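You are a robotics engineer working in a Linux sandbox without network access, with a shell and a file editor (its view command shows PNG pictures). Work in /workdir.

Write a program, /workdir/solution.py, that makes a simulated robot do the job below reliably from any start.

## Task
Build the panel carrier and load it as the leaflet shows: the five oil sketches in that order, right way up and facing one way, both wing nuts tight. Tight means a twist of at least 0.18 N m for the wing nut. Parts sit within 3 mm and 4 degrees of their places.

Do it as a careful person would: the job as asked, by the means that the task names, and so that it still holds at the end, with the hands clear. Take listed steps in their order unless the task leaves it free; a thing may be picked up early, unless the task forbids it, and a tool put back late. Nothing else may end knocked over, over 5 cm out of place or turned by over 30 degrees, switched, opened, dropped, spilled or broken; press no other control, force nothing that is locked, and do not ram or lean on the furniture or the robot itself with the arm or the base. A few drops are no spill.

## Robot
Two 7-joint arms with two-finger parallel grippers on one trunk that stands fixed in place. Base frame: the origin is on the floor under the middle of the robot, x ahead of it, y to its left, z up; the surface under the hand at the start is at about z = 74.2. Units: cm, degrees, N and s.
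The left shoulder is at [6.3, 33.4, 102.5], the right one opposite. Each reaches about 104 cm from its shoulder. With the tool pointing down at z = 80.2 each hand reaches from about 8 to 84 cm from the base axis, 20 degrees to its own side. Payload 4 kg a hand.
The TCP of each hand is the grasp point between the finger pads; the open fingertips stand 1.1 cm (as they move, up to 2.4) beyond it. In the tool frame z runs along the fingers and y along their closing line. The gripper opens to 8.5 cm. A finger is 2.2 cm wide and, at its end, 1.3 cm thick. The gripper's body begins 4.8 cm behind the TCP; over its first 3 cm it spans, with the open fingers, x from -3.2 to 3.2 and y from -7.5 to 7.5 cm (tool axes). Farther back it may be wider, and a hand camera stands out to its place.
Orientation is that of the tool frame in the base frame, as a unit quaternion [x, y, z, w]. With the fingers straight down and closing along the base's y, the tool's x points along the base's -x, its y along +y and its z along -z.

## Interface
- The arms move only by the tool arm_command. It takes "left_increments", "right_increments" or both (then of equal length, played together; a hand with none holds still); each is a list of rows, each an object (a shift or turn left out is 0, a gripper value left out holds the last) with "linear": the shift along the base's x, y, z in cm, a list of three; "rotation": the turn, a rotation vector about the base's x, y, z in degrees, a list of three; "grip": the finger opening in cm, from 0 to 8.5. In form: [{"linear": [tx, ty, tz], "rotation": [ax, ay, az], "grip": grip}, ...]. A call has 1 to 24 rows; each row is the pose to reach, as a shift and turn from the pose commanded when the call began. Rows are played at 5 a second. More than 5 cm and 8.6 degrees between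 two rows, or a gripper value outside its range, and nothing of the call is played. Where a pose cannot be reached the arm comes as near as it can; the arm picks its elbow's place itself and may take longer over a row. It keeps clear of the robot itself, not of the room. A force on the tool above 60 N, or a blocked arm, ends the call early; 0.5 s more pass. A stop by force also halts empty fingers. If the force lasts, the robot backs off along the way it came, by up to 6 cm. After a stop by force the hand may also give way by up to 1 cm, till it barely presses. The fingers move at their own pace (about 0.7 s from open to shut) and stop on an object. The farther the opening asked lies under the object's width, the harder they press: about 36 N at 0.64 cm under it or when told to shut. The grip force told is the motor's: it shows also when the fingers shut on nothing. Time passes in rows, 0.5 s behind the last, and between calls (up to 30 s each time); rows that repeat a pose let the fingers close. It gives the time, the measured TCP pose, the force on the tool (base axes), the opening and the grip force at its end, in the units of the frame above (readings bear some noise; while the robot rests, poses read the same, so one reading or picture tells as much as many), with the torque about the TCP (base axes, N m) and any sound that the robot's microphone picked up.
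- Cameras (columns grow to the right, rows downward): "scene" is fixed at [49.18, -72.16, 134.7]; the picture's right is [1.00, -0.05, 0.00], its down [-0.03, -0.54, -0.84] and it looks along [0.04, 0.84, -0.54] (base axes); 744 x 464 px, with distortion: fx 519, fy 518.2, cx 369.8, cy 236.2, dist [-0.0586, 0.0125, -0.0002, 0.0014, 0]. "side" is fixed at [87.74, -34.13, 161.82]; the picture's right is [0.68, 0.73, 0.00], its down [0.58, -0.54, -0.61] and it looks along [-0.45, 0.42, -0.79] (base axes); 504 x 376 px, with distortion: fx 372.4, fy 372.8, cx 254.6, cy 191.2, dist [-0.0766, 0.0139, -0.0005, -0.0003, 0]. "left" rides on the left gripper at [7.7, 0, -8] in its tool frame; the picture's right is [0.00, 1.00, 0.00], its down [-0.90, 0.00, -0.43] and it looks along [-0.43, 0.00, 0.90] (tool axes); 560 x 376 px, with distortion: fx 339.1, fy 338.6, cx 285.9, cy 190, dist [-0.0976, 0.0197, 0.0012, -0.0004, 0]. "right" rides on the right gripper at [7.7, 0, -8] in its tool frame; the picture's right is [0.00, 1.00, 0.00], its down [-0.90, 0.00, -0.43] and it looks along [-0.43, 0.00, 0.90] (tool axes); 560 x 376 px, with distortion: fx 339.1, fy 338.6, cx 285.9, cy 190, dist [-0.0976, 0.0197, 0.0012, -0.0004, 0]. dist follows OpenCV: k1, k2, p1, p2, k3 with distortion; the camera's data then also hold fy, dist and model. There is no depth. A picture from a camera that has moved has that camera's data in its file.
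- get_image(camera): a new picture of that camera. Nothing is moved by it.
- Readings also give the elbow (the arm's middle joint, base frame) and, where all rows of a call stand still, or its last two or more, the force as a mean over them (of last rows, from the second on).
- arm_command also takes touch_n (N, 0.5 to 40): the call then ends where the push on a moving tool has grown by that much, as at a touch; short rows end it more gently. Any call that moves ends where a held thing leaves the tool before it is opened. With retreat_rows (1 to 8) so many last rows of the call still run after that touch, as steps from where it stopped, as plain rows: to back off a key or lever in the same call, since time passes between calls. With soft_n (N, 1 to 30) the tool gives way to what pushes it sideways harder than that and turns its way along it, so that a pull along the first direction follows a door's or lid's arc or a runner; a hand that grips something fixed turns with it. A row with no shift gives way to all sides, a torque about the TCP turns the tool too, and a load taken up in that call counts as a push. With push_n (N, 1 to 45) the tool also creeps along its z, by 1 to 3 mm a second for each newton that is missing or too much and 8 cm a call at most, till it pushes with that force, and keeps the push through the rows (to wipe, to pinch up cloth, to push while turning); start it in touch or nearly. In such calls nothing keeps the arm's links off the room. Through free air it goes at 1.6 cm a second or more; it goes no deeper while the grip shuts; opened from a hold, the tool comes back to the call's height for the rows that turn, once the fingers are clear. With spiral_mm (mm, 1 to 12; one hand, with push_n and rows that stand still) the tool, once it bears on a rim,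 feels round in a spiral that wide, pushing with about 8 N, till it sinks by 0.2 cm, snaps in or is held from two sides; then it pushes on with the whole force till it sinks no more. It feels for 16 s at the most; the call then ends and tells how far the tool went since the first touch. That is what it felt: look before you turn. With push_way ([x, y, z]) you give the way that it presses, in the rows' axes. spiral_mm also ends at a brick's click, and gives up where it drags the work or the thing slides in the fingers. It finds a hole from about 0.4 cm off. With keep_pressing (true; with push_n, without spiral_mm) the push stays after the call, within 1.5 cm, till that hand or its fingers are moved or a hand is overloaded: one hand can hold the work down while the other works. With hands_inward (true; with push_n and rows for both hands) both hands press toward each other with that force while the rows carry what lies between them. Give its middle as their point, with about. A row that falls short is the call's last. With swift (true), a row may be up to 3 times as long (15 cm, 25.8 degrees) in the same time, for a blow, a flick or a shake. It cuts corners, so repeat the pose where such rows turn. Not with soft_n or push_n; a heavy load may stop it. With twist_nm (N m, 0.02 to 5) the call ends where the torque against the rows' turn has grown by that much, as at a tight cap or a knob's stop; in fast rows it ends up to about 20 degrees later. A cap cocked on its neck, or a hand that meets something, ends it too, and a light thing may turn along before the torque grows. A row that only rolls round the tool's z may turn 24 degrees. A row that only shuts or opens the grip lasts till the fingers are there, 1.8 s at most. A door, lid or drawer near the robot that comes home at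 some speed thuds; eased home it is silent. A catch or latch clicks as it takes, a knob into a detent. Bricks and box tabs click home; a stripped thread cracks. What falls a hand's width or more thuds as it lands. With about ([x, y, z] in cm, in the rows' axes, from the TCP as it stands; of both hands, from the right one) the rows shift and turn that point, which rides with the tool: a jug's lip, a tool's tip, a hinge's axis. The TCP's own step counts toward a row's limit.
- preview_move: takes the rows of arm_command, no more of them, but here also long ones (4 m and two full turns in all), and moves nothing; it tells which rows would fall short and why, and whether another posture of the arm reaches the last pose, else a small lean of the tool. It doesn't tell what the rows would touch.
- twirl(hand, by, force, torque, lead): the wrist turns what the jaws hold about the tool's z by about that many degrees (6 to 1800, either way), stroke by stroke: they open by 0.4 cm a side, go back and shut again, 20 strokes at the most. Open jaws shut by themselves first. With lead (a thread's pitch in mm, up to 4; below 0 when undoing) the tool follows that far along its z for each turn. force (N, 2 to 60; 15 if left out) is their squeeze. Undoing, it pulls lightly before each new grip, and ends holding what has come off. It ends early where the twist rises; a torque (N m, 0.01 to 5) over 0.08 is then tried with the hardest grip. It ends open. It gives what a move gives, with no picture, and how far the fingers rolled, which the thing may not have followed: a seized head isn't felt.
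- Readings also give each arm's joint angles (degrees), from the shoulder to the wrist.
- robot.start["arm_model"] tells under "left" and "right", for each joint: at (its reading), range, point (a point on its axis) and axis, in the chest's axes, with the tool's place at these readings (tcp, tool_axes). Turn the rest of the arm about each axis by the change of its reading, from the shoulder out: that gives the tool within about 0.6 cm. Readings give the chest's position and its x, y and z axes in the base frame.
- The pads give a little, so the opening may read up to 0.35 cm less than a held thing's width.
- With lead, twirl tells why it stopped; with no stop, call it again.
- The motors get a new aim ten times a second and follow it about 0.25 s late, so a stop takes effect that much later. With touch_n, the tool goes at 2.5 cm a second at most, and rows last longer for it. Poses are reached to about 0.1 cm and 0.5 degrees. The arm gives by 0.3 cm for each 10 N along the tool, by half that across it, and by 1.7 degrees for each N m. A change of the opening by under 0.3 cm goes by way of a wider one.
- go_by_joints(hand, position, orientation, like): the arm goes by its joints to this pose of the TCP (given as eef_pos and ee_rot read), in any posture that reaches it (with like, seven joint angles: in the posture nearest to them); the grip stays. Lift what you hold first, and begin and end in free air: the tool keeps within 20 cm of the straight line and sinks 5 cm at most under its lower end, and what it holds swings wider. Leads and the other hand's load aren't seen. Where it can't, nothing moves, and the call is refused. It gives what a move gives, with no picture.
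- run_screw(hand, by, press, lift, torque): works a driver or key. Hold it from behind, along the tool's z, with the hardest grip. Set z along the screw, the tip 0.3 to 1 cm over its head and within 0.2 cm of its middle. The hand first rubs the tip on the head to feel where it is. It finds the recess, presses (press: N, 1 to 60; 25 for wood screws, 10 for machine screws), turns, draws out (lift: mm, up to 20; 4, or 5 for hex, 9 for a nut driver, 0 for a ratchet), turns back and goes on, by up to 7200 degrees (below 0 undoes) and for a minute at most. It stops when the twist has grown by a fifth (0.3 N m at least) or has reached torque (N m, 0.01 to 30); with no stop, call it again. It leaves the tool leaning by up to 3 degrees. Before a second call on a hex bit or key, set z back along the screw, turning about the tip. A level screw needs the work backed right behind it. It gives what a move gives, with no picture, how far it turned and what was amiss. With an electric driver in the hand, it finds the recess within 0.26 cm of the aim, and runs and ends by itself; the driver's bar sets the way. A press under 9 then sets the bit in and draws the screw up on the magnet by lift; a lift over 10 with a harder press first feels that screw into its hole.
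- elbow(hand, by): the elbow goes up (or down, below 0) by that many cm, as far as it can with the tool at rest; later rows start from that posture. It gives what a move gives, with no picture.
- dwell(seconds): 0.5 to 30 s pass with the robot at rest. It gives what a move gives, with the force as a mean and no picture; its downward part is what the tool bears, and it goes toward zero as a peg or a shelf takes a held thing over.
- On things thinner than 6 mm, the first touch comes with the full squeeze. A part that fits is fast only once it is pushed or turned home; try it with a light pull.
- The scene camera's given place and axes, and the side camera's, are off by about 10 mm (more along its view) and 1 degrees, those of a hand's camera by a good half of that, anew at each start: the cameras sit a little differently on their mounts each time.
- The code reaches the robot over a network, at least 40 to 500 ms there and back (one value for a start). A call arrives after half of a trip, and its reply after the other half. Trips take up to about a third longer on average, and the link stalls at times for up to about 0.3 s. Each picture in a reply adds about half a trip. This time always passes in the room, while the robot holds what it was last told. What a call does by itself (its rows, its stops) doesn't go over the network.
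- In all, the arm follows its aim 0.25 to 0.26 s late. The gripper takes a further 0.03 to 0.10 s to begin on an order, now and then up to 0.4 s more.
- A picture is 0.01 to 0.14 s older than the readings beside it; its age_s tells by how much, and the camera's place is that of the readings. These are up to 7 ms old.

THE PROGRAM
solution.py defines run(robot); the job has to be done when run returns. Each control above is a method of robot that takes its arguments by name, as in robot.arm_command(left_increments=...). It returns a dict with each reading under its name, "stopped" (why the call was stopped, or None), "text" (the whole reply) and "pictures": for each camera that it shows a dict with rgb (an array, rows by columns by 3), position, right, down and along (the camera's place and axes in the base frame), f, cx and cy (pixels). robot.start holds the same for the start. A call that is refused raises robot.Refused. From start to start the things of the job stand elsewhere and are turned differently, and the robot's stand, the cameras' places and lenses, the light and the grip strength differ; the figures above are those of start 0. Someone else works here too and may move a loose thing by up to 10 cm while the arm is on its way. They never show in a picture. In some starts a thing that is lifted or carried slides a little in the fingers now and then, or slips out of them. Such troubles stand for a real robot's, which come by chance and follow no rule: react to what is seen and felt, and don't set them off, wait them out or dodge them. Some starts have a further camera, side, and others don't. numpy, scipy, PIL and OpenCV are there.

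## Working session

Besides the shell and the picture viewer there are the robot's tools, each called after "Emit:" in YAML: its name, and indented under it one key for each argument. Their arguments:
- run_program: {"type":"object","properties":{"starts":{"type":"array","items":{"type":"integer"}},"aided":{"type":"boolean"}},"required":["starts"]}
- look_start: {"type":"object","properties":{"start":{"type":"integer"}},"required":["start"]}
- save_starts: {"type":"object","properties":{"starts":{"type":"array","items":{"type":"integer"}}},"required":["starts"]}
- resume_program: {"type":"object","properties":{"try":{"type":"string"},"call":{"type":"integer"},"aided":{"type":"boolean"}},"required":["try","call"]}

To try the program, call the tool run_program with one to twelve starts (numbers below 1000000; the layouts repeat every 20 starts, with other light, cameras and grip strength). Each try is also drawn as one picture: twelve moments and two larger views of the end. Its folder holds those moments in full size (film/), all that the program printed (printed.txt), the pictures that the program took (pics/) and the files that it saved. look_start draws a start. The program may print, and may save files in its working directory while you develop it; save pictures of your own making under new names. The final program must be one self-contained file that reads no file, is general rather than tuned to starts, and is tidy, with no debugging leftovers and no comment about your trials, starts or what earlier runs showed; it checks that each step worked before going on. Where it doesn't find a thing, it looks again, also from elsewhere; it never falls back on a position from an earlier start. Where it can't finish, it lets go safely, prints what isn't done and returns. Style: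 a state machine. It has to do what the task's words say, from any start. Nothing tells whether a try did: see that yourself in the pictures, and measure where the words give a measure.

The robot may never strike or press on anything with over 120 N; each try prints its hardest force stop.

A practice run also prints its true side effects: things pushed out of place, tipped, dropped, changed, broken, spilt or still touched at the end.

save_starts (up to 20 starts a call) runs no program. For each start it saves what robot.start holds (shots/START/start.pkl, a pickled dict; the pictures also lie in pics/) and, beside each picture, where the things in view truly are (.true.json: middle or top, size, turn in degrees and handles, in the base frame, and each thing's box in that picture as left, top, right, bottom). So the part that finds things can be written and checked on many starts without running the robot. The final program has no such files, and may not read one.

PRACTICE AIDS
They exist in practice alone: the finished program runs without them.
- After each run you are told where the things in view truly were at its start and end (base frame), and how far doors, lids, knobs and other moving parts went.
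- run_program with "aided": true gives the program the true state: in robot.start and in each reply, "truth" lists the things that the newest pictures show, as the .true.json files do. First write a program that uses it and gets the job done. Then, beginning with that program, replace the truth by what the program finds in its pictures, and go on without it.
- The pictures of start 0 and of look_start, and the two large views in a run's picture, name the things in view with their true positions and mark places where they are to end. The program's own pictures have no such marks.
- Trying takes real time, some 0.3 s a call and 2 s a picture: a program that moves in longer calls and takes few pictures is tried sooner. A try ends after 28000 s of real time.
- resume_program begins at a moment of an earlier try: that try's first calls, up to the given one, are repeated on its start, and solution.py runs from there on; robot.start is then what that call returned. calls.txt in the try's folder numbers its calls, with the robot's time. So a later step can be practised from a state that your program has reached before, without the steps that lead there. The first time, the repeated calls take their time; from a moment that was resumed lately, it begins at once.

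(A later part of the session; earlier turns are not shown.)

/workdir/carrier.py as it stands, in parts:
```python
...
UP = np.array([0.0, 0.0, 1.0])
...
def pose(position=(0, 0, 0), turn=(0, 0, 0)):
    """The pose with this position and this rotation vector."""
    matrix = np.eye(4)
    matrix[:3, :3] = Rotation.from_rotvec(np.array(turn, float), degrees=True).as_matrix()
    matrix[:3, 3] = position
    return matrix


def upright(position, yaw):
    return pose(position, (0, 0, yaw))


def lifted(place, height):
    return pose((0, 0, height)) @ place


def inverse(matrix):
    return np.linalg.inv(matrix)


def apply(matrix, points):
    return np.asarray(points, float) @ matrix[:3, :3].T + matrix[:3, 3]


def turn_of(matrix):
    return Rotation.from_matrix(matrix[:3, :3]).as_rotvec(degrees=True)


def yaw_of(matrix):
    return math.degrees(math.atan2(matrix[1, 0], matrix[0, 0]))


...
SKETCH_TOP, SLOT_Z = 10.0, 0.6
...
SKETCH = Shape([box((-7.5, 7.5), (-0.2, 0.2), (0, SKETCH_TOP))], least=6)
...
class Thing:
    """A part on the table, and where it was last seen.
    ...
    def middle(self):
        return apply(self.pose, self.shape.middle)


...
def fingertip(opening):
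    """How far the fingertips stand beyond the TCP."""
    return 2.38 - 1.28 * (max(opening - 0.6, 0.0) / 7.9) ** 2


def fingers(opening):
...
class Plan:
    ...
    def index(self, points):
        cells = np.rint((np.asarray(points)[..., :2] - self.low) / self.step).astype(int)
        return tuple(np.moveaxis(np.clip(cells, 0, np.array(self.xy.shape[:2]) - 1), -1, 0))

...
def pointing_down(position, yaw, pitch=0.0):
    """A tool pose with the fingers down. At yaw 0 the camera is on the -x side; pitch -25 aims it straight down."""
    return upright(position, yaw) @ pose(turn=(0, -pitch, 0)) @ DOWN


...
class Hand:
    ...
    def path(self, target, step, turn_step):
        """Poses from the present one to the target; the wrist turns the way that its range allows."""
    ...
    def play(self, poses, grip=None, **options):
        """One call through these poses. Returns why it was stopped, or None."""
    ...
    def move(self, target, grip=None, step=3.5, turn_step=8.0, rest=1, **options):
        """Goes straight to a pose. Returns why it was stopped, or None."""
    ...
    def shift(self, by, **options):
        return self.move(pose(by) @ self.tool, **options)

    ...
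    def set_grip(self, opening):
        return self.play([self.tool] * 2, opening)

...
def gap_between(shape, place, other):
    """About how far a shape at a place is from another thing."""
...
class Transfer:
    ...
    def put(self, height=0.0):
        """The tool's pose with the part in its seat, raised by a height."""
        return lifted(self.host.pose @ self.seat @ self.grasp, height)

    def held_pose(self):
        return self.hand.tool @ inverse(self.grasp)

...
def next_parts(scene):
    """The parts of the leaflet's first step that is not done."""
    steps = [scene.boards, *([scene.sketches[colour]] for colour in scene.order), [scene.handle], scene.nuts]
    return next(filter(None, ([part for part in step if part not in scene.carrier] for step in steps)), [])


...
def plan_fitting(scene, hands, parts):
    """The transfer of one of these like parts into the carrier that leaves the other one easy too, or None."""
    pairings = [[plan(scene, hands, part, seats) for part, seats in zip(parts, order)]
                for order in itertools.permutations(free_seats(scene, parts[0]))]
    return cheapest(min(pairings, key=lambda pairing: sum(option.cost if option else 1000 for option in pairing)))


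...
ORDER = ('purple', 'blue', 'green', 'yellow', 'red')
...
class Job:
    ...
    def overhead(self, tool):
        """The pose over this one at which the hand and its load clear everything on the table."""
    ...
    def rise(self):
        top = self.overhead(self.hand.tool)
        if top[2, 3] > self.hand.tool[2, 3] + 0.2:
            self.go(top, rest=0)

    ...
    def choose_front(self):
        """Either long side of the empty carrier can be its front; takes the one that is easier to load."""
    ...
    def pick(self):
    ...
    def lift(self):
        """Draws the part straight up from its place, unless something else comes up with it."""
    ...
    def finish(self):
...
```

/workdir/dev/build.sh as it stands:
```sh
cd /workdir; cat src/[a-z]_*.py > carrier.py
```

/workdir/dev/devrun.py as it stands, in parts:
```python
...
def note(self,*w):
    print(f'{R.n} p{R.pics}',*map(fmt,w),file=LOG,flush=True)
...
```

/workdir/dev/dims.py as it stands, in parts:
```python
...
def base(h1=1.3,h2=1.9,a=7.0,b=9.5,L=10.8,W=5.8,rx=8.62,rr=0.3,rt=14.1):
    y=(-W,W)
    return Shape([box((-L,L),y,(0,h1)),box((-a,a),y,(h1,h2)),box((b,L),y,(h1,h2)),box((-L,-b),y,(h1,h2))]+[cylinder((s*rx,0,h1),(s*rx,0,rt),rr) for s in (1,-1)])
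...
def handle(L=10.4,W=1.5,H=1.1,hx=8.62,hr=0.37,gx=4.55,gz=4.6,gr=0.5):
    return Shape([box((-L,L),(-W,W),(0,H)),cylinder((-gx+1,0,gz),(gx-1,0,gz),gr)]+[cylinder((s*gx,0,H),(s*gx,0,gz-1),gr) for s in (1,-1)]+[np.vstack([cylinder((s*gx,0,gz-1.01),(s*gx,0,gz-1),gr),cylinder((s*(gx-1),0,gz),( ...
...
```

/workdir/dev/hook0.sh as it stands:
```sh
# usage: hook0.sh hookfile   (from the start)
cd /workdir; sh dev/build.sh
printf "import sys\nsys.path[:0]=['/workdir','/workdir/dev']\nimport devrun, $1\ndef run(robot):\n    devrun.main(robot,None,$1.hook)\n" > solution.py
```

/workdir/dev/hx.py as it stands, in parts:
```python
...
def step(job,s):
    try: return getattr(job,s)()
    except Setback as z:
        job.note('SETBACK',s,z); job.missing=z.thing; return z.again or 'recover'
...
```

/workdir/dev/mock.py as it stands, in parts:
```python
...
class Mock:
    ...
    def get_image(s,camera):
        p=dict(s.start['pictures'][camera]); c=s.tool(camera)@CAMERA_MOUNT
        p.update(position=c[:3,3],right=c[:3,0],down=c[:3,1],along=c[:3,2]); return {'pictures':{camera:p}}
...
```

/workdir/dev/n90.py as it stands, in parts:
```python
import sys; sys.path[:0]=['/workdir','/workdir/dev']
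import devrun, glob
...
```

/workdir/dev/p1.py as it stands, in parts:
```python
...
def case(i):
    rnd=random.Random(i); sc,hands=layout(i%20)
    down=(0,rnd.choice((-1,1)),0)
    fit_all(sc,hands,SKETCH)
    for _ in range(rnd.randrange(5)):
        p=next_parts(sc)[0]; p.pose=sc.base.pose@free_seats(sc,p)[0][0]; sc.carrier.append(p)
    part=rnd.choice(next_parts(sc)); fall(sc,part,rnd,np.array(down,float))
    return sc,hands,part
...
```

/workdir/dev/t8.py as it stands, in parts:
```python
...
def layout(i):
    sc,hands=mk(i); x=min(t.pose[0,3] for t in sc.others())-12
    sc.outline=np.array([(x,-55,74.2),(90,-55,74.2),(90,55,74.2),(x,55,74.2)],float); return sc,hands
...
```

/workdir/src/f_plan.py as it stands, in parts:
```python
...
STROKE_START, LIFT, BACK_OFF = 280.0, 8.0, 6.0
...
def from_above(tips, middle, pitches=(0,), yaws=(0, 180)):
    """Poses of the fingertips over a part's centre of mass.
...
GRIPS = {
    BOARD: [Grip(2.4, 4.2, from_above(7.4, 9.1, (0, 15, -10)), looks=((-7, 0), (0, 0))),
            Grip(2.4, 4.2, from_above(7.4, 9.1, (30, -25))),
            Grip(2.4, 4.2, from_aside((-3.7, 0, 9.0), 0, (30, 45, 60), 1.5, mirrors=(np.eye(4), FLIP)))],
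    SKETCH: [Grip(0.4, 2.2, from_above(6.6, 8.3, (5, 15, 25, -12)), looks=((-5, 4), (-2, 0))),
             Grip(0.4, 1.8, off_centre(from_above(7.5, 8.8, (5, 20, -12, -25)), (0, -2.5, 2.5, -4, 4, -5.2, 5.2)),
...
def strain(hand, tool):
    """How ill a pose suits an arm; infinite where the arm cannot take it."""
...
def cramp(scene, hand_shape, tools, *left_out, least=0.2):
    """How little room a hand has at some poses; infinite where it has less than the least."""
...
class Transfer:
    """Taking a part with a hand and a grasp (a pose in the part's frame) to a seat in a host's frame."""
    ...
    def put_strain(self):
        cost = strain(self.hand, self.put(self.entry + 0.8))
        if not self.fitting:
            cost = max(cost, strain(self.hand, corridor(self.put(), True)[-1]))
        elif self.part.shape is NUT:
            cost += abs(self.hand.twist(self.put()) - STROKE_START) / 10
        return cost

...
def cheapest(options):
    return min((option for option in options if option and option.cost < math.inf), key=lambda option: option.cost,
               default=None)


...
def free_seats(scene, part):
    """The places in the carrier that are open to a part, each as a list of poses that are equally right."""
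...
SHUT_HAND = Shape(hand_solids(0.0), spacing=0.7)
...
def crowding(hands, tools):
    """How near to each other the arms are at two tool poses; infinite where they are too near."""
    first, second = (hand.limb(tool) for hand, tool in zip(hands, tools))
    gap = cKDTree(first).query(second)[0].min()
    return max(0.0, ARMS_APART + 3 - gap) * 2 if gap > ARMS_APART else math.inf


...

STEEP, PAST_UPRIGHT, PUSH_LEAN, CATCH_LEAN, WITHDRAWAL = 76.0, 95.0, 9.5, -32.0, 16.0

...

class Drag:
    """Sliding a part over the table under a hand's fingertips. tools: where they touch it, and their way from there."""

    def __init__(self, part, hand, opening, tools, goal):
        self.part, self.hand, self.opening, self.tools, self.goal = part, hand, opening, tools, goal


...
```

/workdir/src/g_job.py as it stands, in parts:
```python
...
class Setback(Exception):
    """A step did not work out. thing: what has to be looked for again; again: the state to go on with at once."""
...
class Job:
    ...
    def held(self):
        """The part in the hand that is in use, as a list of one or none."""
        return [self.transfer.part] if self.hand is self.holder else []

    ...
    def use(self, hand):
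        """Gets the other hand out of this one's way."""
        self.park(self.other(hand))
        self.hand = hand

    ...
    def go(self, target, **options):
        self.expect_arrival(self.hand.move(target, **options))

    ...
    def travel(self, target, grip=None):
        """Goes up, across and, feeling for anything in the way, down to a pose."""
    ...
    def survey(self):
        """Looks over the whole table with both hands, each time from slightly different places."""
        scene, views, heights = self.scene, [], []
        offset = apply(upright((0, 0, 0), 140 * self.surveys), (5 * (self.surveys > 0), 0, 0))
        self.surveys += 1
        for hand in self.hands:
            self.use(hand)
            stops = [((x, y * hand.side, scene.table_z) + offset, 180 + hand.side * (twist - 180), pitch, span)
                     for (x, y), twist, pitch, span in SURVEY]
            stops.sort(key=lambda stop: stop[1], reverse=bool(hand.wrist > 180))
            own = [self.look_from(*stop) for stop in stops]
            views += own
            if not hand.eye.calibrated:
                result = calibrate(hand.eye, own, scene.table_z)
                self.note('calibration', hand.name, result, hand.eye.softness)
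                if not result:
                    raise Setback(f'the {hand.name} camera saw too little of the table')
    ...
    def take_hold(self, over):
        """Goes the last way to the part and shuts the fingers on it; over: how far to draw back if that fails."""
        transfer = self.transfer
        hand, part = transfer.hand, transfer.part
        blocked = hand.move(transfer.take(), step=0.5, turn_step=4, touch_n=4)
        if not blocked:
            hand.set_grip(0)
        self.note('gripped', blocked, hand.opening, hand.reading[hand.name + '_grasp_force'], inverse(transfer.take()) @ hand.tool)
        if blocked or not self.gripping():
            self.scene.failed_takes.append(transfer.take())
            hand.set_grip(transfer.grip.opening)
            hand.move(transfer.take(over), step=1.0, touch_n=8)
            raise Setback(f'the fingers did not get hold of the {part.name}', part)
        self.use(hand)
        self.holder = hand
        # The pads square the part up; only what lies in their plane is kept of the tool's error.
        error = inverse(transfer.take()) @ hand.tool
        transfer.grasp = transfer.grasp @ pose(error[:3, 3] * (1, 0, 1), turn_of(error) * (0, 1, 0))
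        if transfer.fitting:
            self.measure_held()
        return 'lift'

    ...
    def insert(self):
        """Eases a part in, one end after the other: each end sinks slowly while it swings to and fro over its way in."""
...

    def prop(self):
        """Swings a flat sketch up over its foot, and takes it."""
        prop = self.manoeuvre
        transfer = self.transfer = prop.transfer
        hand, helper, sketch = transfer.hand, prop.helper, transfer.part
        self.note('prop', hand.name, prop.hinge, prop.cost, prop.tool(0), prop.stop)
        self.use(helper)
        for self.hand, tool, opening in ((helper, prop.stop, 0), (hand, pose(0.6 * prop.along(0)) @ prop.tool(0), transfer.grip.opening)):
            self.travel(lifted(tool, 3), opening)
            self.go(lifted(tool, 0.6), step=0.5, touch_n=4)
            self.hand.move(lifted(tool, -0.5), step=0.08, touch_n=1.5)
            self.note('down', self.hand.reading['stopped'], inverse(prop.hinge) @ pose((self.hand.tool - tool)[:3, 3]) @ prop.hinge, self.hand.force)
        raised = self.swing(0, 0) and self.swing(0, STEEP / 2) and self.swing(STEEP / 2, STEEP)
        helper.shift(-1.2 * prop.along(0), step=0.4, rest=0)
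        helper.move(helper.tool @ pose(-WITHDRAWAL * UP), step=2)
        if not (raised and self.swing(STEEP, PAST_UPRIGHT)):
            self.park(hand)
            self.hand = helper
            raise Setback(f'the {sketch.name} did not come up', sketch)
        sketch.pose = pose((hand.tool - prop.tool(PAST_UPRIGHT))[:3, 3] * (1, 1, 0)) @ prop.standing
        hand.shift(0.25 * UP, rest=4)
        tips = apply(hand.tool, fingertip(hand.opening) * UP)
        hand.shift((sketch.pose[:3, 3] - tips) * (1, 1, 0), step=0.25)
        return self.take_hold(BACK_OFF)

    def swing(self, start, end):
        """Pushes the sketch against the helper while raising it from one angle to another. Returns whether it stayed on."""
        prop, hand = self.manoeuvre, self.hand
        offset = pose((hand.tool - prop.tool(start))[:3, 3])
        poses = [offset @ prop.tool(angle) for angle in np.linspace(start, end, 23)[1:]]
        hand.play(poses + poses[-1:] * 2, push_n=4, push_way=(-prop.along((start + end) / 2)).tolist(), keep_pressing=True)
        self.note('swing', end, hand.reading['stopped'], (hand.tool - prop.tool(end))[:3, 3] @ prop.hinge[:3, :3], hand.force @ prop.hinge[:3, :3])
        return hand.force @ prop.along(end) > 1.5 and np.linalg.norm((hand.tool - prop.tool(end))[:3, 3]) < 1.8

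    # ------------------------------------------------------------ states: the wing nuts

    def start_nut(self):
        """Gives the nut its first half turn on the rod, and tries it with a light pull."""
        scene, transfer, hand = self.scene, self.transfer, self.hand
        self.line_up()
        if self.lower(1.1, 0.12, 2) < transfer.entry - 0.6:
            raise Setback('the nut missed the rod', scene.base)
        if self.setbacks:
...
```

```bash
cd /workdir; grep -h "dragged" runs/*/*/log.txt runs/*/log.txt 2>/dev/null | cut -c1-170 | tail -40; ls runs/060 runs/060/* | head -30
```

```text
130 p18 dragged None [46.44 44.60 78.82 | -173.9 -46.0 -0.5] [2.4 2.1 9.1]
144 p22 dragged None [46.32 44.60 78.83 | 174.0 46.1 0.2] [1.6 1.5 9. ]
158 p26 dragged None [46.15 45.34 78.81 | -156.1 -89.4 -0.2] [1.8 2.4 9.7]
172 p30 dragged None [43.22 45.23 78.83 | -173.7 -46.2 -1.1] [1.2 1.8 8. ]
186 p34 dragged None [43.49 45.20 78.83 | -173.9 -46.0 -0.5] [2.5 1.3 7.1]
200 p38 dragged None [43.50 45.21 78.81 | 173.8 46.8 0.2] [1.  1.5 8.4]
214 p42 dragged None [43.21 45.09 78.83 | -155.7 -90.1 -0.4] [-0.8  0.3  7.8]
228 p46 dragged None [43.21 45.17 78.83 | -155.6 -89.8 -0.9] [0.2 2.7 6.3]
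242 p50 dragged None [43.28 44.86 78.83 | -173.8 -46.4 -0.5] [2.5 1.4 6.3]
116 p0 dragged None [48.52 44.71 78.01 | -169.3 -60.8 -0.0] [-2.9  0.7  8. ]
117 p0 dragged None [48.80 44.59 78.06 | 155.7 90.3 0.2] [0.7 1.2 7.3]
116 p0 dragged None [45.03 42.58 78.03 | -170.7 -56.7 -0.2] [-0.5  1.8  7.5]
117 p0 dragged None [45.76 41.72 78.02 | -169.0 -61.3 0.2] [-1.7  2.2  7.5]
131 p4 dragged None [45.79 39.72 78.03 | -179.9 0.2 -0.2] [0.64 2.69 7.44]
145 p8 dragged None [48.53 39.37 78.00 | -179.8 -0.2 -0.2] [-2.84  2.96  8.97]
92 p31 dragged None [37.96 23.70 78.05 | -176.1 -36.0 0.0] [-2.5 -0.3  9. ]
93 p31 dragged None [37.35 23.27 78.03 | 169.1 61.7 0.1] [0.6 0.7 8. ]
90 p31 dragged None [50.09 23.34 77.99 | -147.1 103.1 -0.4] [2.2 2.4 6.8]
135 p49 dragged None [50.33 22.50 77.95 | -169.1 61.3 -0.4] [ 1.5 -0.2  7.9]
136 p49 dragged None [50.18 22.64 77.95 | -155.7 89.4 0.0] [2.5 1.8 6.1]
254 p74 dragged fell short [34.53 -15.69 77.53 | -127.1 127.3 -0.5] [-0.42 -0.09 -0.34]
271 p78 dragged fell short [34.90 -16.38 76.79 | 116.5 -116.5 20.5] [1.36 4.21 8.87]
288 p82 dragged fell short [34.80 -16.31 76.80 | 116.4 -116.8 20.7] [-0.38  3.76  7.44]
305 p86 dragged fell short [35.03 -16.39 76.80 | 117.1 -116.1 20.5] [1.84 4.5  8.02]
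66 p22 dragged None [54.68 -20.57 78.16 | -178.0 -25.8 -0.8] [ 1.  -1.   4.3]
67 p22 dragged None [55.24 -21.06 78.15 | -177.0 30.4 0.7] [1.7 1.  4.6]
81 p26 dragged None [55.54 -21.13 78.19 | -168.9 -61.9 0.1] [1.8 0.  4.1]
96 p30 dragged None [55.16 -20.99 78.19 | 169.1 61.5 -0.1] [1.8 0.3 3.6]
111 p34 dragged None [55.72 -21.36 78.16 | -137.6 -115.8 -0.3] [-0.7  0.1  6. ]
126 p38 dragged None [55.28 -20.59 78.17 | -168.9 -61.3 -0.3] [0.1 1.6 2.9]
141 p42 dragged None [55.59 -21.27 78.18 | 137.6 115.7 0.3] [-1.1  0.9  4.2]
156 p46 dragged None [55.43 -20.53 78.14 | 169.0 61.8 0.5] [ 0.6 -0.4  3. ]
171 p50 dragged None [55.49 -21.03 78.18 | -137.9 -115.3 -0.1] [-0.1  0.5  4.6]
186 p54 dragged None [55.23 -20.89 78.18 | -177.1 -31.5 -0.7] [0.7 2.4 4. ]
200 p58 dragged None [55.24 -20.52 78.18 | 115.3 137.9 -0.1] [-1.6  1.4  4.3]
241 p66 dragged None [63.71 -0.57 78.21 | 162.9 76.0 0.5] [1.1 1.  4.1]
200 p60 dragged fell short [59.00 -9.81 77.82 | 177.1 0.3 -31.3] [0.51 0.   0.05]
214 p64 dragged fell short [58.90 -9.71 77.75 | -177.2 -0.2 31.4] [ 0.    0.44 -0.26]
228 p68 dragged fell short [59.01 -12.23 77.57 | 166.5 44.2 -29.4] [ 0.1  -0.3  -0.09]
250 p76 dragged fell short [59.03 -12.09 77.59 | 166.6 44.7 -29.5] [ 0.5  -0.2   0.24]ls: cannot access 'runs/060': No such file or directory
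ls: cannot access 'runs/060/*': No such file or directory
```

```bash
cd /workdir; cat dev/ed.py; cat > /tmp/e1.py <<'EOF'
import sys; sys.path.insert(0,'/workdir/dev')
p='/workdir/src/f_plan.py'; s=open(p).read()
a=s.index("STEEP, PAST_UPRIGHT, PUSH_LEAN"); b=s.index("class Drag:")
new='''STEEP, PAST_UPRIGHT, WITHDRAWAL = 79.0, 94.0, 5.0
# The pushing hand's outward lean at some angles of the sketch.
PUSH_LEANS = (0, 40, STEEP, PAST_UPRIGHT), (9.5, 9.5, 28.0, -32.0)


class Prop:
    """Standing a flat sketch up into a hand: the helper's shut fingers stop its foot, while one fingertip pushes on its
    top edge and swings that up. Let go just past the upright, the sketch falls against the other finger.

    hinge: on the table in the middle of the foot, with y along the sketch; transfer: what follows once it is held.
    """

    def __init__(self, scene, transfer, helper, hinge):
        self.transfer, self.helper, self.hinge, self.stop = transfer, helper, hinge, None
        sketch, hand = transfer.part, transfer.hand
        self.standing = hinge @ pose((0, 0.8, 0), (90, 0, 0)) @ inverse(hinge) @ sketch.pose
        tools = [self.tool(angle) for angle in PUSH_LEANS[0]] + [self.standing @ transfer.grasp]
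        self.cost = max(strain(hand, tool) for tool in tools) + transfer.put_strain()
        if self.cost < math.inf:
            cost, self.stop = self._easiest_stop(scene, tools[:3])
            self.cost += cost
        if self.cost < math.inf:
            self.cost += cramp(scene, transfer.grip.hand_shape, tools + [lifted(tools[0], 6)], sketch)

    def along(self, angle):
        """The way from the sketch's foot to its top, when it is raised by an angle."""
        return (self.hinge @ pose(turn=(angle, 0, 0)))[:3, 1]

    def tool(self, angle):
        """The pushing hand's pose, when the sketch is raised by an angle."""
        opening, lean = self.transfer.grip.opening, np.interp(angle, *PUSH_LEANS)
        edge = SKETCH.high[1] * self.along(90 - angle) + SKETCH_TOP * self.along(angle)
        facing = pose(turn=turn_of(inverse(self.hinge) @ self.standing @ self.transfer.grasp))
        return pose(edge) @ self.hinge @ pose(turn=(-lean, 0, 0)) @ pose((0, -opening / 2, fingertip(opening))) @ facing

    def _easiest_stop(self, scene, tools):
        """The helper lies nearly flat behind the foot, with its camera up."""
        for aside in (0, -20, 20, -38, 38):
            stop = pointing_down((0, 0, 0), 270 + aside, -65)
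            tips = apply(stop, np.vstack(fingers(0)[::3]))
            stop = self.hinge @ pose((0, -0.7, 0) - tips[np.argmin(tips[:, 2] - 0.1 * tips[:, 1])]) @ stop
            back = pose(-WITHDRAWAL * self.along(0)) @ stop
            stops = [stop, back, lifted(stop, 6), lifted(back, 14)]
            cost = max(strain(self.helper, stop) for stop in stops)
            if cost < 8:
                cost += max(crowding((self.transfer.hand, self.helper), (tool, stop)) for tool in tools)
            if cost < 8 and (cost := cost + cramp(scene, SHUT_HAND, stops, self.transfer.part)) < 20:
                return cost, stop
        return math.inf, None


def plan_prop(scene, hands, sketch):
    """The easiest way to prop up a sketch that lies flat on the table. Else None."""
    if not sketch.colour or sketch.middle[2] > scene.table_z + 0.35:
        return None
    hinge = upright((*sketch.pose[:2, 3], scene.table_z), yaw_of(sketch.pose @ pose(turn=(0, -90, 0))) - 90)
    grip, seat = GRIPS[SKETCH][0], free_seats(scene, sketch)[0][0]
    grasps = [tips @ pose(-fingertip(grip.width) * UP) for tips, _ in from_above(6.6, 8.3)]
    return cheapest(Prop(scene, Transfer(sketch, hand, grip, grasp, scene.base, seat), helper, hinge)
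                    for hand, helper in itertools.permutations(hands) for grasp in grasps)


'''
open(p,'w').write(s[:a]+new+s[b:])
p='/workdir/src/g_job.py'; s=open(p).read()
a=s.index("    def prop(self):"); b=s.index("    # ------------------------------------------------------------ states: the wing nuts")
new='''    def prop(self):
        """Swings a flat sketch up over its foot, and takes it."""
        prop = self.manoeuvre
        transfer = self.transfer = prop.transfer
        hand, helper, sketch, outward = transfer.hand, prop.helper, transfer.part, prop.along(0)
        self.note('prop', hand.name, prop.hinge, prop.cost, prop.tool(0), prop.stop)
        self.use(helper)
        self.touch_table(prop.stop, 0)
        self.hand = hand
        self.touch_table(pose(0.6 * outward) @ prop.tool(0), transfer.grip.opening)
        hand.shift(-1.6 * outward, step=0.12, touch_n=2.5)
        self.note('pushed', hand.reading['stopped'], (hand.tool - prop.tool(0))[:3, 3] @ prop.hinge[:3, :3], hand.force @ prop.hinge[:3, :3])
        raised = self.swing(0, 0) and self.swing(0, STEEP / 2) and self.swing(STEEP / 2, STEEP)
        helper.shift(-WITHDRAWAL * outward, step=0.6)
        self.use(hand)
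        if not (raised and self.swing(STEEP, PAST_UPRIGHT)):
            raise Setback(f'the {sketch.name} did not come up', sketch)
        sketch.pose = pose((hand.tool - prop.tool(PAST_UPRIGHT))[:3, 3] * (1, 1, 0)) @ prop.standing
        hand.shift(0.3 * UP, rest=4)
        tips = apply(hand.tool, fingertip(hand.opening) * UP)
        hand.shift((sketch.pose[:3, 3] - tips) * (1, 1, 0), step=0.25)
        return self.take_hold(BACK_OFF)

    def touch_table(self, tool, opening):
        """Sets the fingertips lightly on the table, where they would meet it at this pose."""
        self.travel(lifted(tool, 3), opening)
        self.go(lifted(tool, 0.6), step=0.5, touch_n=4)
        self.hand.move(lifted(tool, -0.5), step=0.08, touch_n=1.5)
        self.note('down', self.hand.reading['stopped'], (self.hand.tool - tool)[:3, 3], self.hand.force)

    def swing(self, start, end):
        """Pushes on the sketch's top edge while raising it from one angle to another. Returns whether it stayed on."""
        prop, hand = self.manoeuvre, self.hand
        offset = pose((hand.tool - prop.tool(start))[:3, 3])
        poses = [offset @ prop.tool(angle) for angle in np.linspace(start, end, 23)[1:]]
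        hand.play(poses + poses[-1:] * 2, push_n=4, push_way=(-prop.along((start + end) / 2)).tolist(), keep_pressing=True)
        self.note('swing', end, hand.reading['stopped'], (hand.tool - prop.tool(end))[:3, 3] @ prop.hinge[:3, :3], hand.force @ prop.hinge[:3, :3])
        return hand.force @ prop.along(end) > 1.5 and np.linalg.norm((hand.tool - prop.tool(end))[:3, 3]) < 1.8

'''
s=s[:a]+new+s[b:]
s=s.replace("""        self.use(hand)
        self.holder = hand
""","""        self.holder = hand
""")
open(p,'w').write(s)
EOF
python /tmp/e1.py; sh dev/build.sh; cd dev; cat > p2.py <<'EOF'
from p1 import *
n=0
for i in map(int,sys.argv[1:]):
    sc,hands,part=case(i); t0=time.time(); p=plan_prop(sc,hands,part)
    s=''
    if p:
        s=f'{p.transfer.hand.name} c{p.cost:.1f} gap '+str([round(float(gap_between(p.transfer.grip.hand_shape,p.tool(a),Thing("h",SHUT_HAND,p.stop))),1) for a in (0,40,60,70,STEEP)])
    print(i,part.middle[:2].round(),'top az',round(math.degrees(math.atan2(part.pose[1,2],part.pose[0,2]))),s,f'{time.time()-t0:.2f}s',flush=True)
EOF
python p2.py $(seq 0 29)
```

```text
def sub(f,a,b,cnt=1):
    f='/workdir/src/'+f; s=open(f).read(); assert s.count(a)>=1,(f,a[:60]); open(f,'w').write(s.replace(a,b,cnt))
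def between(f,a,b,new):
    f='/workdir/src/'+f; s=open(f).read(); i=s.index(a); j=s.index(b,i); open(f,'w').write(s[:i]+new+s[j:])
0 [51. -4.] top az 12  0.12s
1 [29. -6.] top az -6  0.04s
2 [ 46. -49.] top az -52  0.16s
3 [ 37. -25.] top az -66  0.08s
4 [ 40. -12.] top az -126  0.15s
5 [ 28. -12.] top az 131  0.02s
6 [ 44. -20.] top az -3  0.02s
7 [ 51. -17.] top az 109  0.02s
8 [ 32. -39.] top az 178  0.01s
9 [ 62. -15.] top az 164  0.02s
10 [ 78. -40.] top az -74  0.01s
11 [ 39. -15.] top az -131  0.22s
12 [ 29. -22.] top az 22  0.02s
13 [25. -9.] top az -110  0.03s
14 [18.  8.] top az 68  0.01s
15 [ 39. -28.] top az 142  0.05s
16 [ 44. -14.] top az -53  0.11s
17 [ 59. -21.] top az 96  0.05s
18 [35. -5.] top az 56  0.05s
19 [ 33. -45.] top az -114  0.27s
20 [46.  2.] top az -123  0.05s
21 [ 74. -27.] top az 69  0.04s
22 [ 55. -47.] top az 84  0.05s
23 [ 41. -23.] top az 111  0.05s
24 [ 36. -12.] top az 32  0.03s
25 [ 30. -17.] top az 32  0.01s
26 [ 62. -45.] top az -176  0.01s
27 [ 29. -18.] top az -138  0.01s
28 [ 35. -20.] top az -141  0.03s
29 [ 33. -16.] top az -165  0.04s
```

```bash
cd /workdir/dev; cat > p3.py <<'EOF'
from p1 import *
sc,hands,part=case(0)
sc.room=lambda *a,**k: 5.0
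def flat(x,y,az,face):
    R=upright((x,y,74.4),az-90)@pose(turn=(-90,0,0))@pose(turn=(0,0,180*face))@pose(-SKETCH.middle)
    return R
shown=0
for x in (35,45,55,65):
    for y in (0,-12,-25,-40):
        row=''
        for az in range(-180,180,15):
            part.pose=flat(x,y,az,0); p=plan_prop(sc,hands,part)
            row+=' ..' if not p else f' {p.transfer.hand.name[0]}{min(9,int(p.cost))}'
            if p and shown<3:
                shown+=1; print([round(float(gap_between(p.transfer.grip.hand_shape,p.tool(a),Thing("h",SHUT_HAND,p.stop))),1) for a in (0,40,60,70,STEEP)])
        print(f'{x:3d}{y:4d}',row)
print('       ',''.join(f'{az//10:3d}' for az in range(-180,180,15)))
EOF
python p3.py; python - <<'EOF'
import sys; sys.path.insert(0,'/workdir/dev')
from t8 import *
for i in range(20):
    sc,h=layout(i); print(i,'base',sc.base.pose[:2,3].round(),round(yaw_of(sc.base.pose)),'stand',sc.stand.pose[:2,3].round(),round(yaw_of(sc.stand.pose)),'leaflet',sc.leaflet.pose[:2,3].round(),round(yaw_of(sc.leaflet.pose)),'handle',sc.handle.pose[:2,3].round(),'nuts',[n.pose[:2,3].round().tolist() for n in sc.nuts])
EOF
```

```text
[3.4, 2.4, 1.7, 2.4, 1.8]
[4.0, 2.9, 2.0, 2.8, 2.5]
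[4.3, 3.7, 2.3, 3.1, 3.0]
 35   0  r3 r4 r5 r4 r5 r4 .. .. .. .. .. .. .. .. .. .. .. .. .. l1 l2 l2 l5 l4
 35 -12  r8 r9 .. .. r7 r6 r7 r8 .. .. .. .. .. .. .. .. .. .. .. .. .. .. .. ..
 35 -25  .. .. .. .. .. .. r6 r5 r5 .. .. .. .. .. .. .. .. .. .. .. .. .. .. ..
 35 -40  .. .. .. .. r6 r5 r5 r5 .. .. .. .. .. .. .. .. .. .. .. .. .. .. .. ..
 45   0  .. .. .. .. .. .. r5 r7 .. .. .. .. .. .. .. .. .. l3 l4 .. .. .. .. ..
 45 -12  .. r8 r8 r8 r4 r3 r3 r6 r7 r7 .. .. .. .. .. .. .. .. .. .. .. .. .. ..
 45 -25  .. .. r5 r5 r4 r3 r3 r3 r5 r5 r7 .. .. .. .. .. .. .. .. .. .. .. .. ..
 45 -40  .. .. .. r3 r7 r3 r3 r3 r4 .. .. .. .. .. .. .. .. .. .. .. .. .. .. ..
 55   0  .. .. .. .. .. .. .. r6 r7 r7 r8 .. .. .. l5 l4 l4 l3 .. .. .. .. .. ..
 55 -12  .. .. .. .. .. r6 r4 r3 r5 r5 r6 r3 r4 r6 .. .. .. .. .. .. .. .. .. ..
 55 -25  .. .. .. r7 r5 r3 r3 r3 r3 r3 r3 r8 r9 r9 .. .. .. .. .. .. .. .. .. ..
 55 -40  .. .. .. r8 r6 r6 r3 r3 r3 r3 r9 r9 r9 .. .. .. .. .. .. .. .. .. .. ..
 65   0  .. .. .. .. .. .. .. .. r7 r9 .. .. .. .. .. l6 l4 .. .. .. .. .. .. ..
 65 -12  .. .. .. .. .. .. .. r5 r4 r5 r7 .. .. .. .. .. .. .. .. .. .. .. .. ..
 65 -25  .. .. .. .. .. .. r4 r3 r3 r4 r5 r8 .. .. .. .. .. .. .. .. .. .. .. ..
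 65 -40  .. .. .. .. r9 r8 r6 r3 r4 r5 r6 .. .. .. .. .. .. .. .. .. .. .. .. ..
        -18-17-15-14-12-11 -9 -8 -6 -5 -3 -2  0  1  3  4  6  7  9 10 12 13 15 16
0 base [47. 19.] -2 stand [ 52. -21.] -62 leaflet [75.  0.] -90 handle [64. 30.] nuts [[63.0, 6.0], [56.0, 3.0]]
1 base [45. -1.] -64 stand [ 50. -24.] -99 leaflet [72. -1.] -79 handle [52. 32.] nuts [[62.0, 14.0], [62.0, -13.0]]
2 base [ 39. -10.] -3 stand [ 43. -31.] -74 leaflet [64.  6.] -88 handle [48. 27.] nuts [[54.0, 12.0], [59.0, 2.0]]
3 base [41. -0.] -45 stand [ 46. -35.] -60 leaflet [71.  1.] -79 handle [49. 34.] nuts [[59.0, -7.0], [51.0, -15.0]]
4 base [45.  4.] 180 stand [ 52. -26.] -94 leaflet [76.  2.] -91 handle [64. 32.] nuts [[58.0, 16.0], [61.0, -10.0]]
5 base [37.  2.] -61 stand [ 53. -23.] -91 leaflet [66. 14.] -90 handle [61. 23.] nuts [[56.0, 4.0], [56.0, -0.0]]
6 base [ 33. -14.] -96 stand [ 40. -38.] -70 leaflet [67. -7.] -92 handle [60.  4.] nuts [[48.0, -10.0], [53.0, -20.0]]
7 base [43. -4.] -132 stand [ 44. -31.] -77 leaflet [72. -4.] -80 handle [55. 28.] nuts [[61.0, 12.0], [64.0, 4.0]]
8 base [ 48. -10.] -87 stand [ 52. -30.] -78 leaflet [76.  0.] -90 handle [59.  8.] nuts [[64.0, -0.0], [61.0, -11.0]]
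9 base [45. -3.] -85 stand [ 52. -29.] -91 leaflet [73.  0.] -90 handle [67. 17.] nuts [[58.0, 5.0], [60.0, -2.0]]
10 base [ 48. -17.] -42 stand [ 52. -41.] -93 leaflet [72. -3.] -83 handle [62. 23.] nuts [[60.0, 0.0], [64.0, -22.0]]
11 base [51. -9.] -66 stand [ 56. -31.] -90 leaflet [79.  0.] -90 handle [50. 31.] nuts [[71.0, 3.0], [65.0, -6.0]]
12 base [32. -5.] 2 stand [ 45. -35.] -74 leaflet [59. 15.] -99 handle [43. 15.] nuts [[50.0, 5.0], [34.0, -18.0]]
13 base [36.  5.] -167 stand [ 44. -19.] -110 leaflet [65.  7.] -85 handle [47. 38.] nuts [[52.0, 1.0], [58.0, 1.0]]
14 base [32. -2.] -89 stand [ 36. -30.] -81 leaflet [61. -5.] -103 handle [51. 18.] nuts [[45.0, 3.0], [52.0, -2.0]]
15 base [46. -4.] -92 stand [ 60. -36.] -106 leaflet [74.  0.] -90 handle [68. 12.] nuts [[68.0, -21.0], [58.0, -23.0]]
16 base [49.  3.] -45 stand [ 52. -29.] -64 leaflet [73.  3.] -92 handle [53. 40.] nuts [[65.0, -0.0], [66.0, -9.0]]
17 base [53. -4.] -64 stand [ 66. -32.] -73 leaflet [81.  0.] -90 handle [67. 26.] nuts [[70.0, 10.0], [73.0, -8.0]]
18 base [47.  9.] -85 stand [ 54. -18.] -76 leaflet [75. 14.] -96 handle [65. 29.] nuts [[60.0, 6.0], [67.0, -2.0]]
19 base [ 44. -13.] 176 stand [ 48. -35.] -113 leaflet [70. -4.] -92 handle [46.  4.] nuts [[64.0, -0.0], [59.0, -21.0]]
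```

```bash
cd /workdir; cat dev/lost.py | head -30; ls runs | tail -30; for f in $(grep -l -E "(purple|blue|green|yellow|red) left the fingers" runs/*/log.txt runs/*/*/log.txt 2>/dev/null); do echo $f; grep -B1 -A0 -E "(purple|blue|green|yellow|red) left the fingers" $f | grep -E "LOST|SETBACK" | cut -c1-150; done
```

```text
from lv import *
import re
N={'board':'end board','handle':'handle','nut':'wing nut'}
for d in sorted(glob.glob('/workdir/runs/0*_*')):
    if not os.path.exists(d+'/log.txt') or d.split('/')[-1]<(sys.argv[1] if len(sys.argv)>1 else '0'): continue
    T=[json.loads(l) for l in open(d+'/truth.jsonl')] if os.path.exists(d+'/truth.jsonl') else []
    part=None; last=None
    for l in open(d+'/log.txt'):
        w=l.split()
        if len(w)>3 and w[2]=='transfer': part=w[3]
        if len(w)>3 and w[2]=='==' : last=w[3]
        if len(w)>3 and w[2]=='LOST':
            p=int(w[1][1:]); out=None
            for n,q,t in T:
                if q>p:
                    o=[x for x in t if N.get(part,part) in x['name']]
                    if o and (out is None or len(o)>=len(out)): out=o
                    if q>p+4: break
            print(d.split('/')[-1],part,last,w[0],' '.join(w[3:6]),'->',[(x['centre'],x.get('yaw'),x.get('tilt')) for x in out or []])
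044_start28
045_start28
046_start28
047_start28
048_start28
049_start28
050_start28
051_start28
052_start13
052_start9
053_start9
054_start13
055_start11
055_start12
056_start15
056_start29
057_start15
057_start29
058_start101
058_start31
058_start33
058_start37
059_start102
059_start103
059_start22
059_start5
060_start104
060_start106
060_start107
060_start108
runs/019_start6/log.txt
117 p35 SETBACK carry the blue left the fingers
runs/022_start6/log.txt
163 p42 LOST [38.85 -8.13 94.60 | -0.2 -3.3 38.7] 0.00 stopped in row 7 (right hand): the held thing left the tool; the commanded pose is now the meas
163 p42 SETBACK carry the blue left the fingers
runs/022_start8/log.txt
117 p35 LOST [46.85 -31.70 79.36 | 0.1 0.2 -78.0] 0.01 stopped in row 11 (right hand): the held thing left the tool; the commanded pose is now the mea
117 p35 SETBACK lift the purple left the fingers
runs/059_start102/log.txt
93 p31 LOST [37.72 -32.41 81.76 | 0.1 -0.0 -73.8] 0.00 stopped in row 16 (right hand): the held thing left the tool; the commanded pose is now the mea
93 p31 SETBACK lift the purple left the fingers
114 p38 LOST [37.67 -32.38 82.13 | -0.1 0.0 -73.6] 0.00 stopped in row 16 (right hand): the held thing left the tool; the commanded pose is now the me
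114 p38 SETBACK lift the purple left the fingers
runs/060_start104/log.txt
198 p52 LOST [40.22 1.80 92.29 | 0.5 0.1 -178.7] 0.00 stopped in row 13 (right hand): the held thing left the tool; the commanded pose is now the meas
198 p52 SETBACK carry the yellow left the fingers
```

```bash
cd /workdir; python - <<'EOF'
import glob,re
for f in sorted(glob.glob('runs/0*_*/log.txt')):
    L=open(f).read().splitlines(); t0=None; part=None; inj=False; n=0
    for l in L:
        w=l.split()
        if len(w)<3: continue
        if w[2]=='transfer': part=w[3]; inj=False
        if w[2]=='gripped': t0=w[0]
        if w[2]=='INJECTED': inj=True
        if w[2]=='SETBACK' and 'left the fingers' in l and not inj: print(f.split('/')[1],part,w[3],int(w[0])-int(t0 or 0),end=' ; ')
print()
import collections
c=collections.Counter()
for f in sorted(glob.glob('runs/0*_*/log.txt')):
    s=open(f).read()
    k=len(re.findall(r'transfer (purple|blue|green|yellow|red)',s))
    if k>=3: c[f.split('_start')[1].split('/')[0]]+=1
print(len(c),sum(c.values()),dict(c))
EOF
cat dev/hx.py
```

```text
019_start2 board carry 74 ; 019_start6 blue carry 3 ; 022_start2 handle lift 1 ; 022_start2 handle lift 1 ; 022_start2 nut carry 4 ; 022_start5 handle carry 3 ; 022_start5 handle lift 1 ; 022_start5 handle finish 2 ; 022_start6 blue carry 12 ; 022_start8 board carry 4 ; 022_start8 purple lift 1 ; 027_start2 board lift 2 ; 027_start22 board carry 4 ; 028_start7 nut carry 3 ; 028_start8 board carry 3 ; 028_start8 board carry 4 ; 030_start20 nut carry 5 ; 030_start23 board lift 2 ; 052_start13 nut lift 1 ; 058_start33 board lift 2 ; 059_start102 purple lift 2 ; 059_start102 purple lift 2 ; 059_start5 nut lift 2 ; 060_start104 yellow carry 4 ; 060_start106 handle lift 2 ; 
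35 52 {'1': 2, '3': 1, '4': 1, '5': 4, '10': 1, '11': 1, '12': 1, '13': 4, '14': 1, '15': 1, '2': 2, '7': 3, '8': 1, '9': 2, '20': 2, '21': 1, '24': 2, '26': 3, '6': 1, '23': 2, '27': 1, '22': 2, '25': 1, '28': 1, '29': 1, '101': 1, '31': 1, '33': 1, '37': 1, '102': 1, '103': 1, '104': 1, '106': 1, '107': 1, '108': 1}
"""helpers for hooks"""
from carrier import *
import devrun
def step(job,s):
    try: return getattr(job,s)()
    except Setback as z:
        job.note('SETBACK',s,z); job.missing=z.thing; return z.again or 'recover'
def truth(job,key):
    tr=job.robot.get_image(camera=job.hand.name)['truth']
    return [(x['centre'],x['yaw'],x['tilt']) for x in tr if key in x['name']]
def save(job,name):
    for h in job.hands: h.reading={k:v for k,v in h.reading.items() if k!='pictures'}
    devrun.P(open(f's{devrun.R.n:04d}_{name}.pkl','wb')).dump((job,name,devrun.R.n)); job.note('== saved',name)
def fetch(job,part):
    sc=job.scene
    job.transfer=t=plan(sc,job.hands,part,sc.table,[part.pose],GRIPS[part.shape][:1])
    job.pick(); job.lift(); return t
def drop_at(job,place,height=0.5):
    t=job.transfer; low=apply(place,t.part.shape.corners)[:,2].min()
    place=lifted(place,job.scene.table_z+height-low)
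    job.travel(place@t.grasp); job.holder=None; job.hand.set_grip(8.5)
    job.hand.move(job.hand.tool@pose((0,0,-7))); job.hand.shift((0,0,8)); t.part.pose=place
```

```bash
cd /workdir; cat > dev/h_dist.py <<'EOF'
"""practice hook: lets every sketch go on its way, to see how they land"""
from hx import *
import random
def hook(job,state):
    s=state; sc=job.scene
    while not (s=='choose' and next_parts(sc)[0].colour): s=step(job,s)
    job.choose_front(); rnd=random.Random(int(sc.base.pose[0,3]*3))
    for c in ORDER:
        try:
            t=job.transfer=plan_fitting(sc,job.hands,[sc.sketches[c]]); h=t.hand
            job.pick(); job.lift(); job.rise()
            path=h.path(job.overhead(t.put(t.entry+2)),3.0,8); share=rnd.uniform(0.0,1.0)
            path=path[:max(1,int(len(path)*share))]
            for k in range(0,len(path),20): h.play(path[k:k+20])
            h.set_grip(0.9); job.robot.dwell(seconds=1.5); job.holder=None
            tr=job.robot.get_image(camera='scene')['truth']
            job.note('FELL',c,round(share,2),t.held_pose(),[(x['centre'],x['yaw'],x['tilt']) for x in tr if c in x['name']])
        except Exception as e: job.note('SKIP',c,e); job.holder=None; job.rise()
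    job.finish()
EOF
sh dev/build.sh; cd dev; timeout 250 python -u mock.py 0.03 5 | tail -2; cd ..; sh dev/hook0.sh h_dist
```

```text
The carrier is built and loaded, and both nuts are tight.
5 369 {'survey': 1, 'choose': 13, 'pick': 12, 'lift': 11, 'carry': 11, 'thread_board': 2, 'seat': 8, 'release': 8, 'check': 8, 'recover': 2, 'search': 2, 'gauge': 7, 'insert': 6, 'start_nut': 2, 'straddle': 4, 'stroke': 12, 'finish': 1}
```

Emit:
run_program:
  starts: [9,12,13,24]
  aided: true

```text
start 9: the program ran to its end; ended at 393 s after 157 calls; force stops 0; side effects: none; picture: runs/061_start9/film.png
truly, at the start (base frame, cm): carrier base middle [44.8, -2.8, 81.3], turned -85.0 degrees; grooved end board middle [52.7, 23.2, 79.6], turned 83.0 degrees; grooved end board middle [41.1, 32.4, 79.6], turned -101.0 degrees; purple oil sketch middle [46.9, -29.3, 79.8], turned -91.0 degrees; blue oil sketch middle [58.1, -29.5, 79.8], turned -91.0 degrees; green oil sketch middle [41.3, -29.2, 79.8], turned -91.0 degrees; yellow oil sketch middle [63.7, -29.6, 79.8], turned -91.0 degrees; red oil sketch middle [52.5, -29.4, 79.8], turned -91.0 degrees; carrying handle middle [67.0, 17.3, 76.7], turned 92.0 degrees; wing nut middle [57.8, 5.0, 75.3], turned -108.0 degrees; wing nut middle [60.3, -2.1, 75.3], turned 50.0 degrees; slotted drying stand middle [52.5, -29.4, 75.4], turned -91.0 degrees
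truly, at the end (base frame, cm): carrier base middle [44.6, -2.8, 81.3], turned -85.0 degrees; grooved end board middle [43.9, 5.4, 81.0], turned 95.0 degrees; grooved end board middle [45.3, -10.9, 81.0], turned -85.0 degrees; purple oil sketch middle [52.6, -17.9, 75.6], turned -171.0 degrees; blue oil sketch middle [60.1, -14.7, 75.3], turned -89.0 degrees; green oil sketch middle [47.0, -22.0, 77.0], turned 64.0 degrees; yellow oil sketch middle [41.9, -2.8, 76.2], turned -163.0 degrees; red oil sketch middle [55.4, -22.6, 76.9], turned -89.0 degrees; carrying handle middle [67.0, 17.3, 76.7], turned 92.0 degrees; wing nut middle [57.8, 5.0, 75.3], turned -108.0 degrees; wing nut middle [60.3, -2.1, 75.3], turned 50.0 degrees
Not done: handle not fitted, red not fitted, yellow not fitted, green not fitted, blue not fitted, purple not fitted, nut not fitted, nut not fitted

start 12: the program ran to its end; ended at 334 s after 155 calls; force stops 0; side effects: none; picture: runs/061_start12/film.png
truly, at the start (base frame, cm): carrier base middle [32.1, -5.1, 81.3], turned -178.0 degrees; grooved end board middle [29.9, 10.7, 79.6], turned 66.0 degrees; grooved end board middle [27.1, 25.9, 79.6], turned -62.0 degrees; purple oil sketch middle [39.2, -36.5, 79.8], turned -74.0 degrees; blue oil sketch middle [50.0, -33.5, 79.8], turned -74.0 degrees; green oil sketch middle [33.8, -38.0, 79.8], turned -74.0 degrees; yellow oil sketch middle [55.4, -32.0, 79.8], turned -74.0 degrees; red oil sketch middle [44.6, -35.0, 79.8], turned -74.0 degrees; carrying handle middle [42.7, 15.4, 76.7], turned -92.0 degrees; wing nut middle [49.7, 4.7, 75.3], turned 134.0 degrees; wing nut middle [34.3, -18.5, 75.3], turned 82.0 degrees; leaflet middle [67.9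, 13.9, 87.5], turned -99.0 degrees; slotted drying stand middle [44.6, -35.0, 75.4], turned -74.0 degrees
truly, at the end (base frame, cm): carrier base middle [32.1, -5.0, 81.3], turned -177.0 degrees; grooved end board middle [23.9, -5.4, 81.0], turned -177.0 degrees; grooved end board middle [40.3, -4.5, 81.0], turned 3.0 degrees; purple oil sketch middle [36.4, -25.6, 76.7], turned -75.0 degrees; blue oil sketch middle [33.3, -7.1, 87.5], turned -15.0 degrees; green oil sketch middle [34.1, -26.5, 77.1], turned -67.0 degrees; yellow oil sketch middle [51.6, -27.8, 81.6], turned -62.0 degrees; red oil sketch middle [35.1, -14.3, 79.2], turned -12.0 degrees; carrying handle middle [42.7, 15.4, 76.7], turned -92.0 degrees; wing nut middle [49.7, 4.7, 75.3], turned 134.0 degrees; slotted drying stand middle [44.4, -35.0, 75.4], turned -74.0 degrees
Not done: handle not fitted, red not fitted, yellow not fitted, green not fitted, blue not fitted, purple not fitted, nut not fitted, nut not fitted

start 13: the program ran to its end; ended at 387 s after 158 calls; force stops 0; side effects: none; picture: runs/061_start13/film.png
truly, at the start (base frame, cm): carrier base middle [36.2, 5.3, 81.3], turned -167.0 degrees; grooved end board middle [39.7, 18.9, 79.6], turned 92.0 degrees; grooved end board middle [33.9, 42.9, 79.6], turned -67.0 degrees; purple oil sketch middle [38.6, -17.2, 79.8], turned -110.0 degrees; blue oil sketch middle [49.1, -21.1, 79.8], turned -110.0 degrees; green oil sketch middle [33.4, -15.3, 79.8], turned -110.0 degrees; yellow oil sketch middle [54.4, -23.1, 79.8], turned -110.0 degrees; red oil sketch middle [43.9, -19.2, 79.8], turned -110.0 degrees; carrying handle middle [47.4, 37.9, 76.7], turned 98.0 degrees; wing nut middle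 [51.8, 0.9, 75.3], turned 26.0 degrees; wing nut middle [58.2, 0.6, 75.3], turned 143.0 degrees; slotted drying stand middle [43.9, -19.2, 75.4], turned -110.0 degrees; leaflet middle [74.7, 8.0, 87.5], turned -85.0 degrees
truly, at the end (base frame, cm): carrier base middle [36.2, 5.3, 81.3], turned -166.0 degrees; grooved end board middle [44.2, 7.2, 81.0], turned 14.0 degrees; grooved end board middle [28.2, 3.3, 81.0], turned -166.0 degrees; purple oil sketch middle [39.9, -14.7, 77.3], turned -111.0 degrees; blue oil sketch middle [43.6, -5.4, 75.8], turned -177.0 degrees; green oil sketch middle [38.0, 1.4, 76.5], turned -86.0 degrees; yellow oil sketch middle [58.8, -15.9, 76.2], turned -99.0 degrees; red oil sketch middle [38.5, -8.9, 77.7], turned -126.0 degrees; carrying handle middle [47.4, 37.9, 76.7], turned 98.0 degrees; wing nut middle [51.8, 0.9, 75.3], turned 25.0 degrees; wing nut middle [58.2, 0.6, 75.3], turned 143.0 degrees
Not done: handle not fitted, red not fitted, yellow not fitted, green not fitted, blue not fitted, purple not fitted, nut not fitted, nut not fitted

start 24: the program ran to its end; ended at 357 s after 155 calls; force stops 0; side effects: sketch red on the floor; picture: runs/061_start24/film.png
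truly, at the start (base frame, cm): carrier base middle [45.1, 3.9, 81.3], turned 180.0 degrees; grooved end board middle [46.4, 22.8, 79.6], turned 63.0 degrees; grooved end board middle [49.6, 38.5, 79.6], turned -69.0 degrees; purple oil sketch middle [46.0, -26.0, 79.8], turned -94.0 degrees; blue oil sketch middle [57.2, -26.7, 79.8], turned -94.0 degrees; green oil sketch middle [40.4, -25.6, 79.8], turned -94.0 degrees; yellow oil sketch middle [62.8, -27.1, 79.8], turned -94.0 degrees; red oil sketch middle [51.6, -26.4, 79.8], turned -94.0 degrees; carrying handle middle [64.0, 31.9, 76.7], turned -91.0 degrees; wing nut middle [58.2, 16.5, 75.3], turned -58.0 degrees; wing nut middle [61.2, -9.7, 75.3], turned -42.0 degrees; slotted drying stand middle [51.6, -26.4, 75.4], turned -94.0 degrees
truly, at the end (base frame, cm): carrier base middle [45.1, 3.9, 81.3], turned -179.0 degrees; grooved end board middle [53.3, 3.9, 81.0], turned 0.0 degrees; grooved end board middle [36.9, 3.8, 81.0], turned -180.0 degrees; purple oil sketch middle [50.0, -6.5, 79.1], turned -143.0 degrees; blue oil sketch middle [49.9, -9.0, 78.7], turned -143.0 degrees; green oil sketch middle [41.5, -7.1, 75.5], turned -143.0 degrees; yellow oil sketch middle [58.0, -12.8, 76.4], turned -128.0 degrees; red oil sketch middle [15.7, -24.2, 3.2], turned 151.0 degrees; carrying handle middle [64.0, 31.9, 76.7], turned -91.0 degrees; wing nut middle [58.2, 16.5, 75.3], turned -58.0 degrees; wing nut middle [60.9, -9.6, 75.5], turned -42.0 degrees
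Not done: handle not fitted, red not fitted, yellow not fitted, green not fitted, blue not fitted, purple not fitted, nut not fitted, nut not fitted
```

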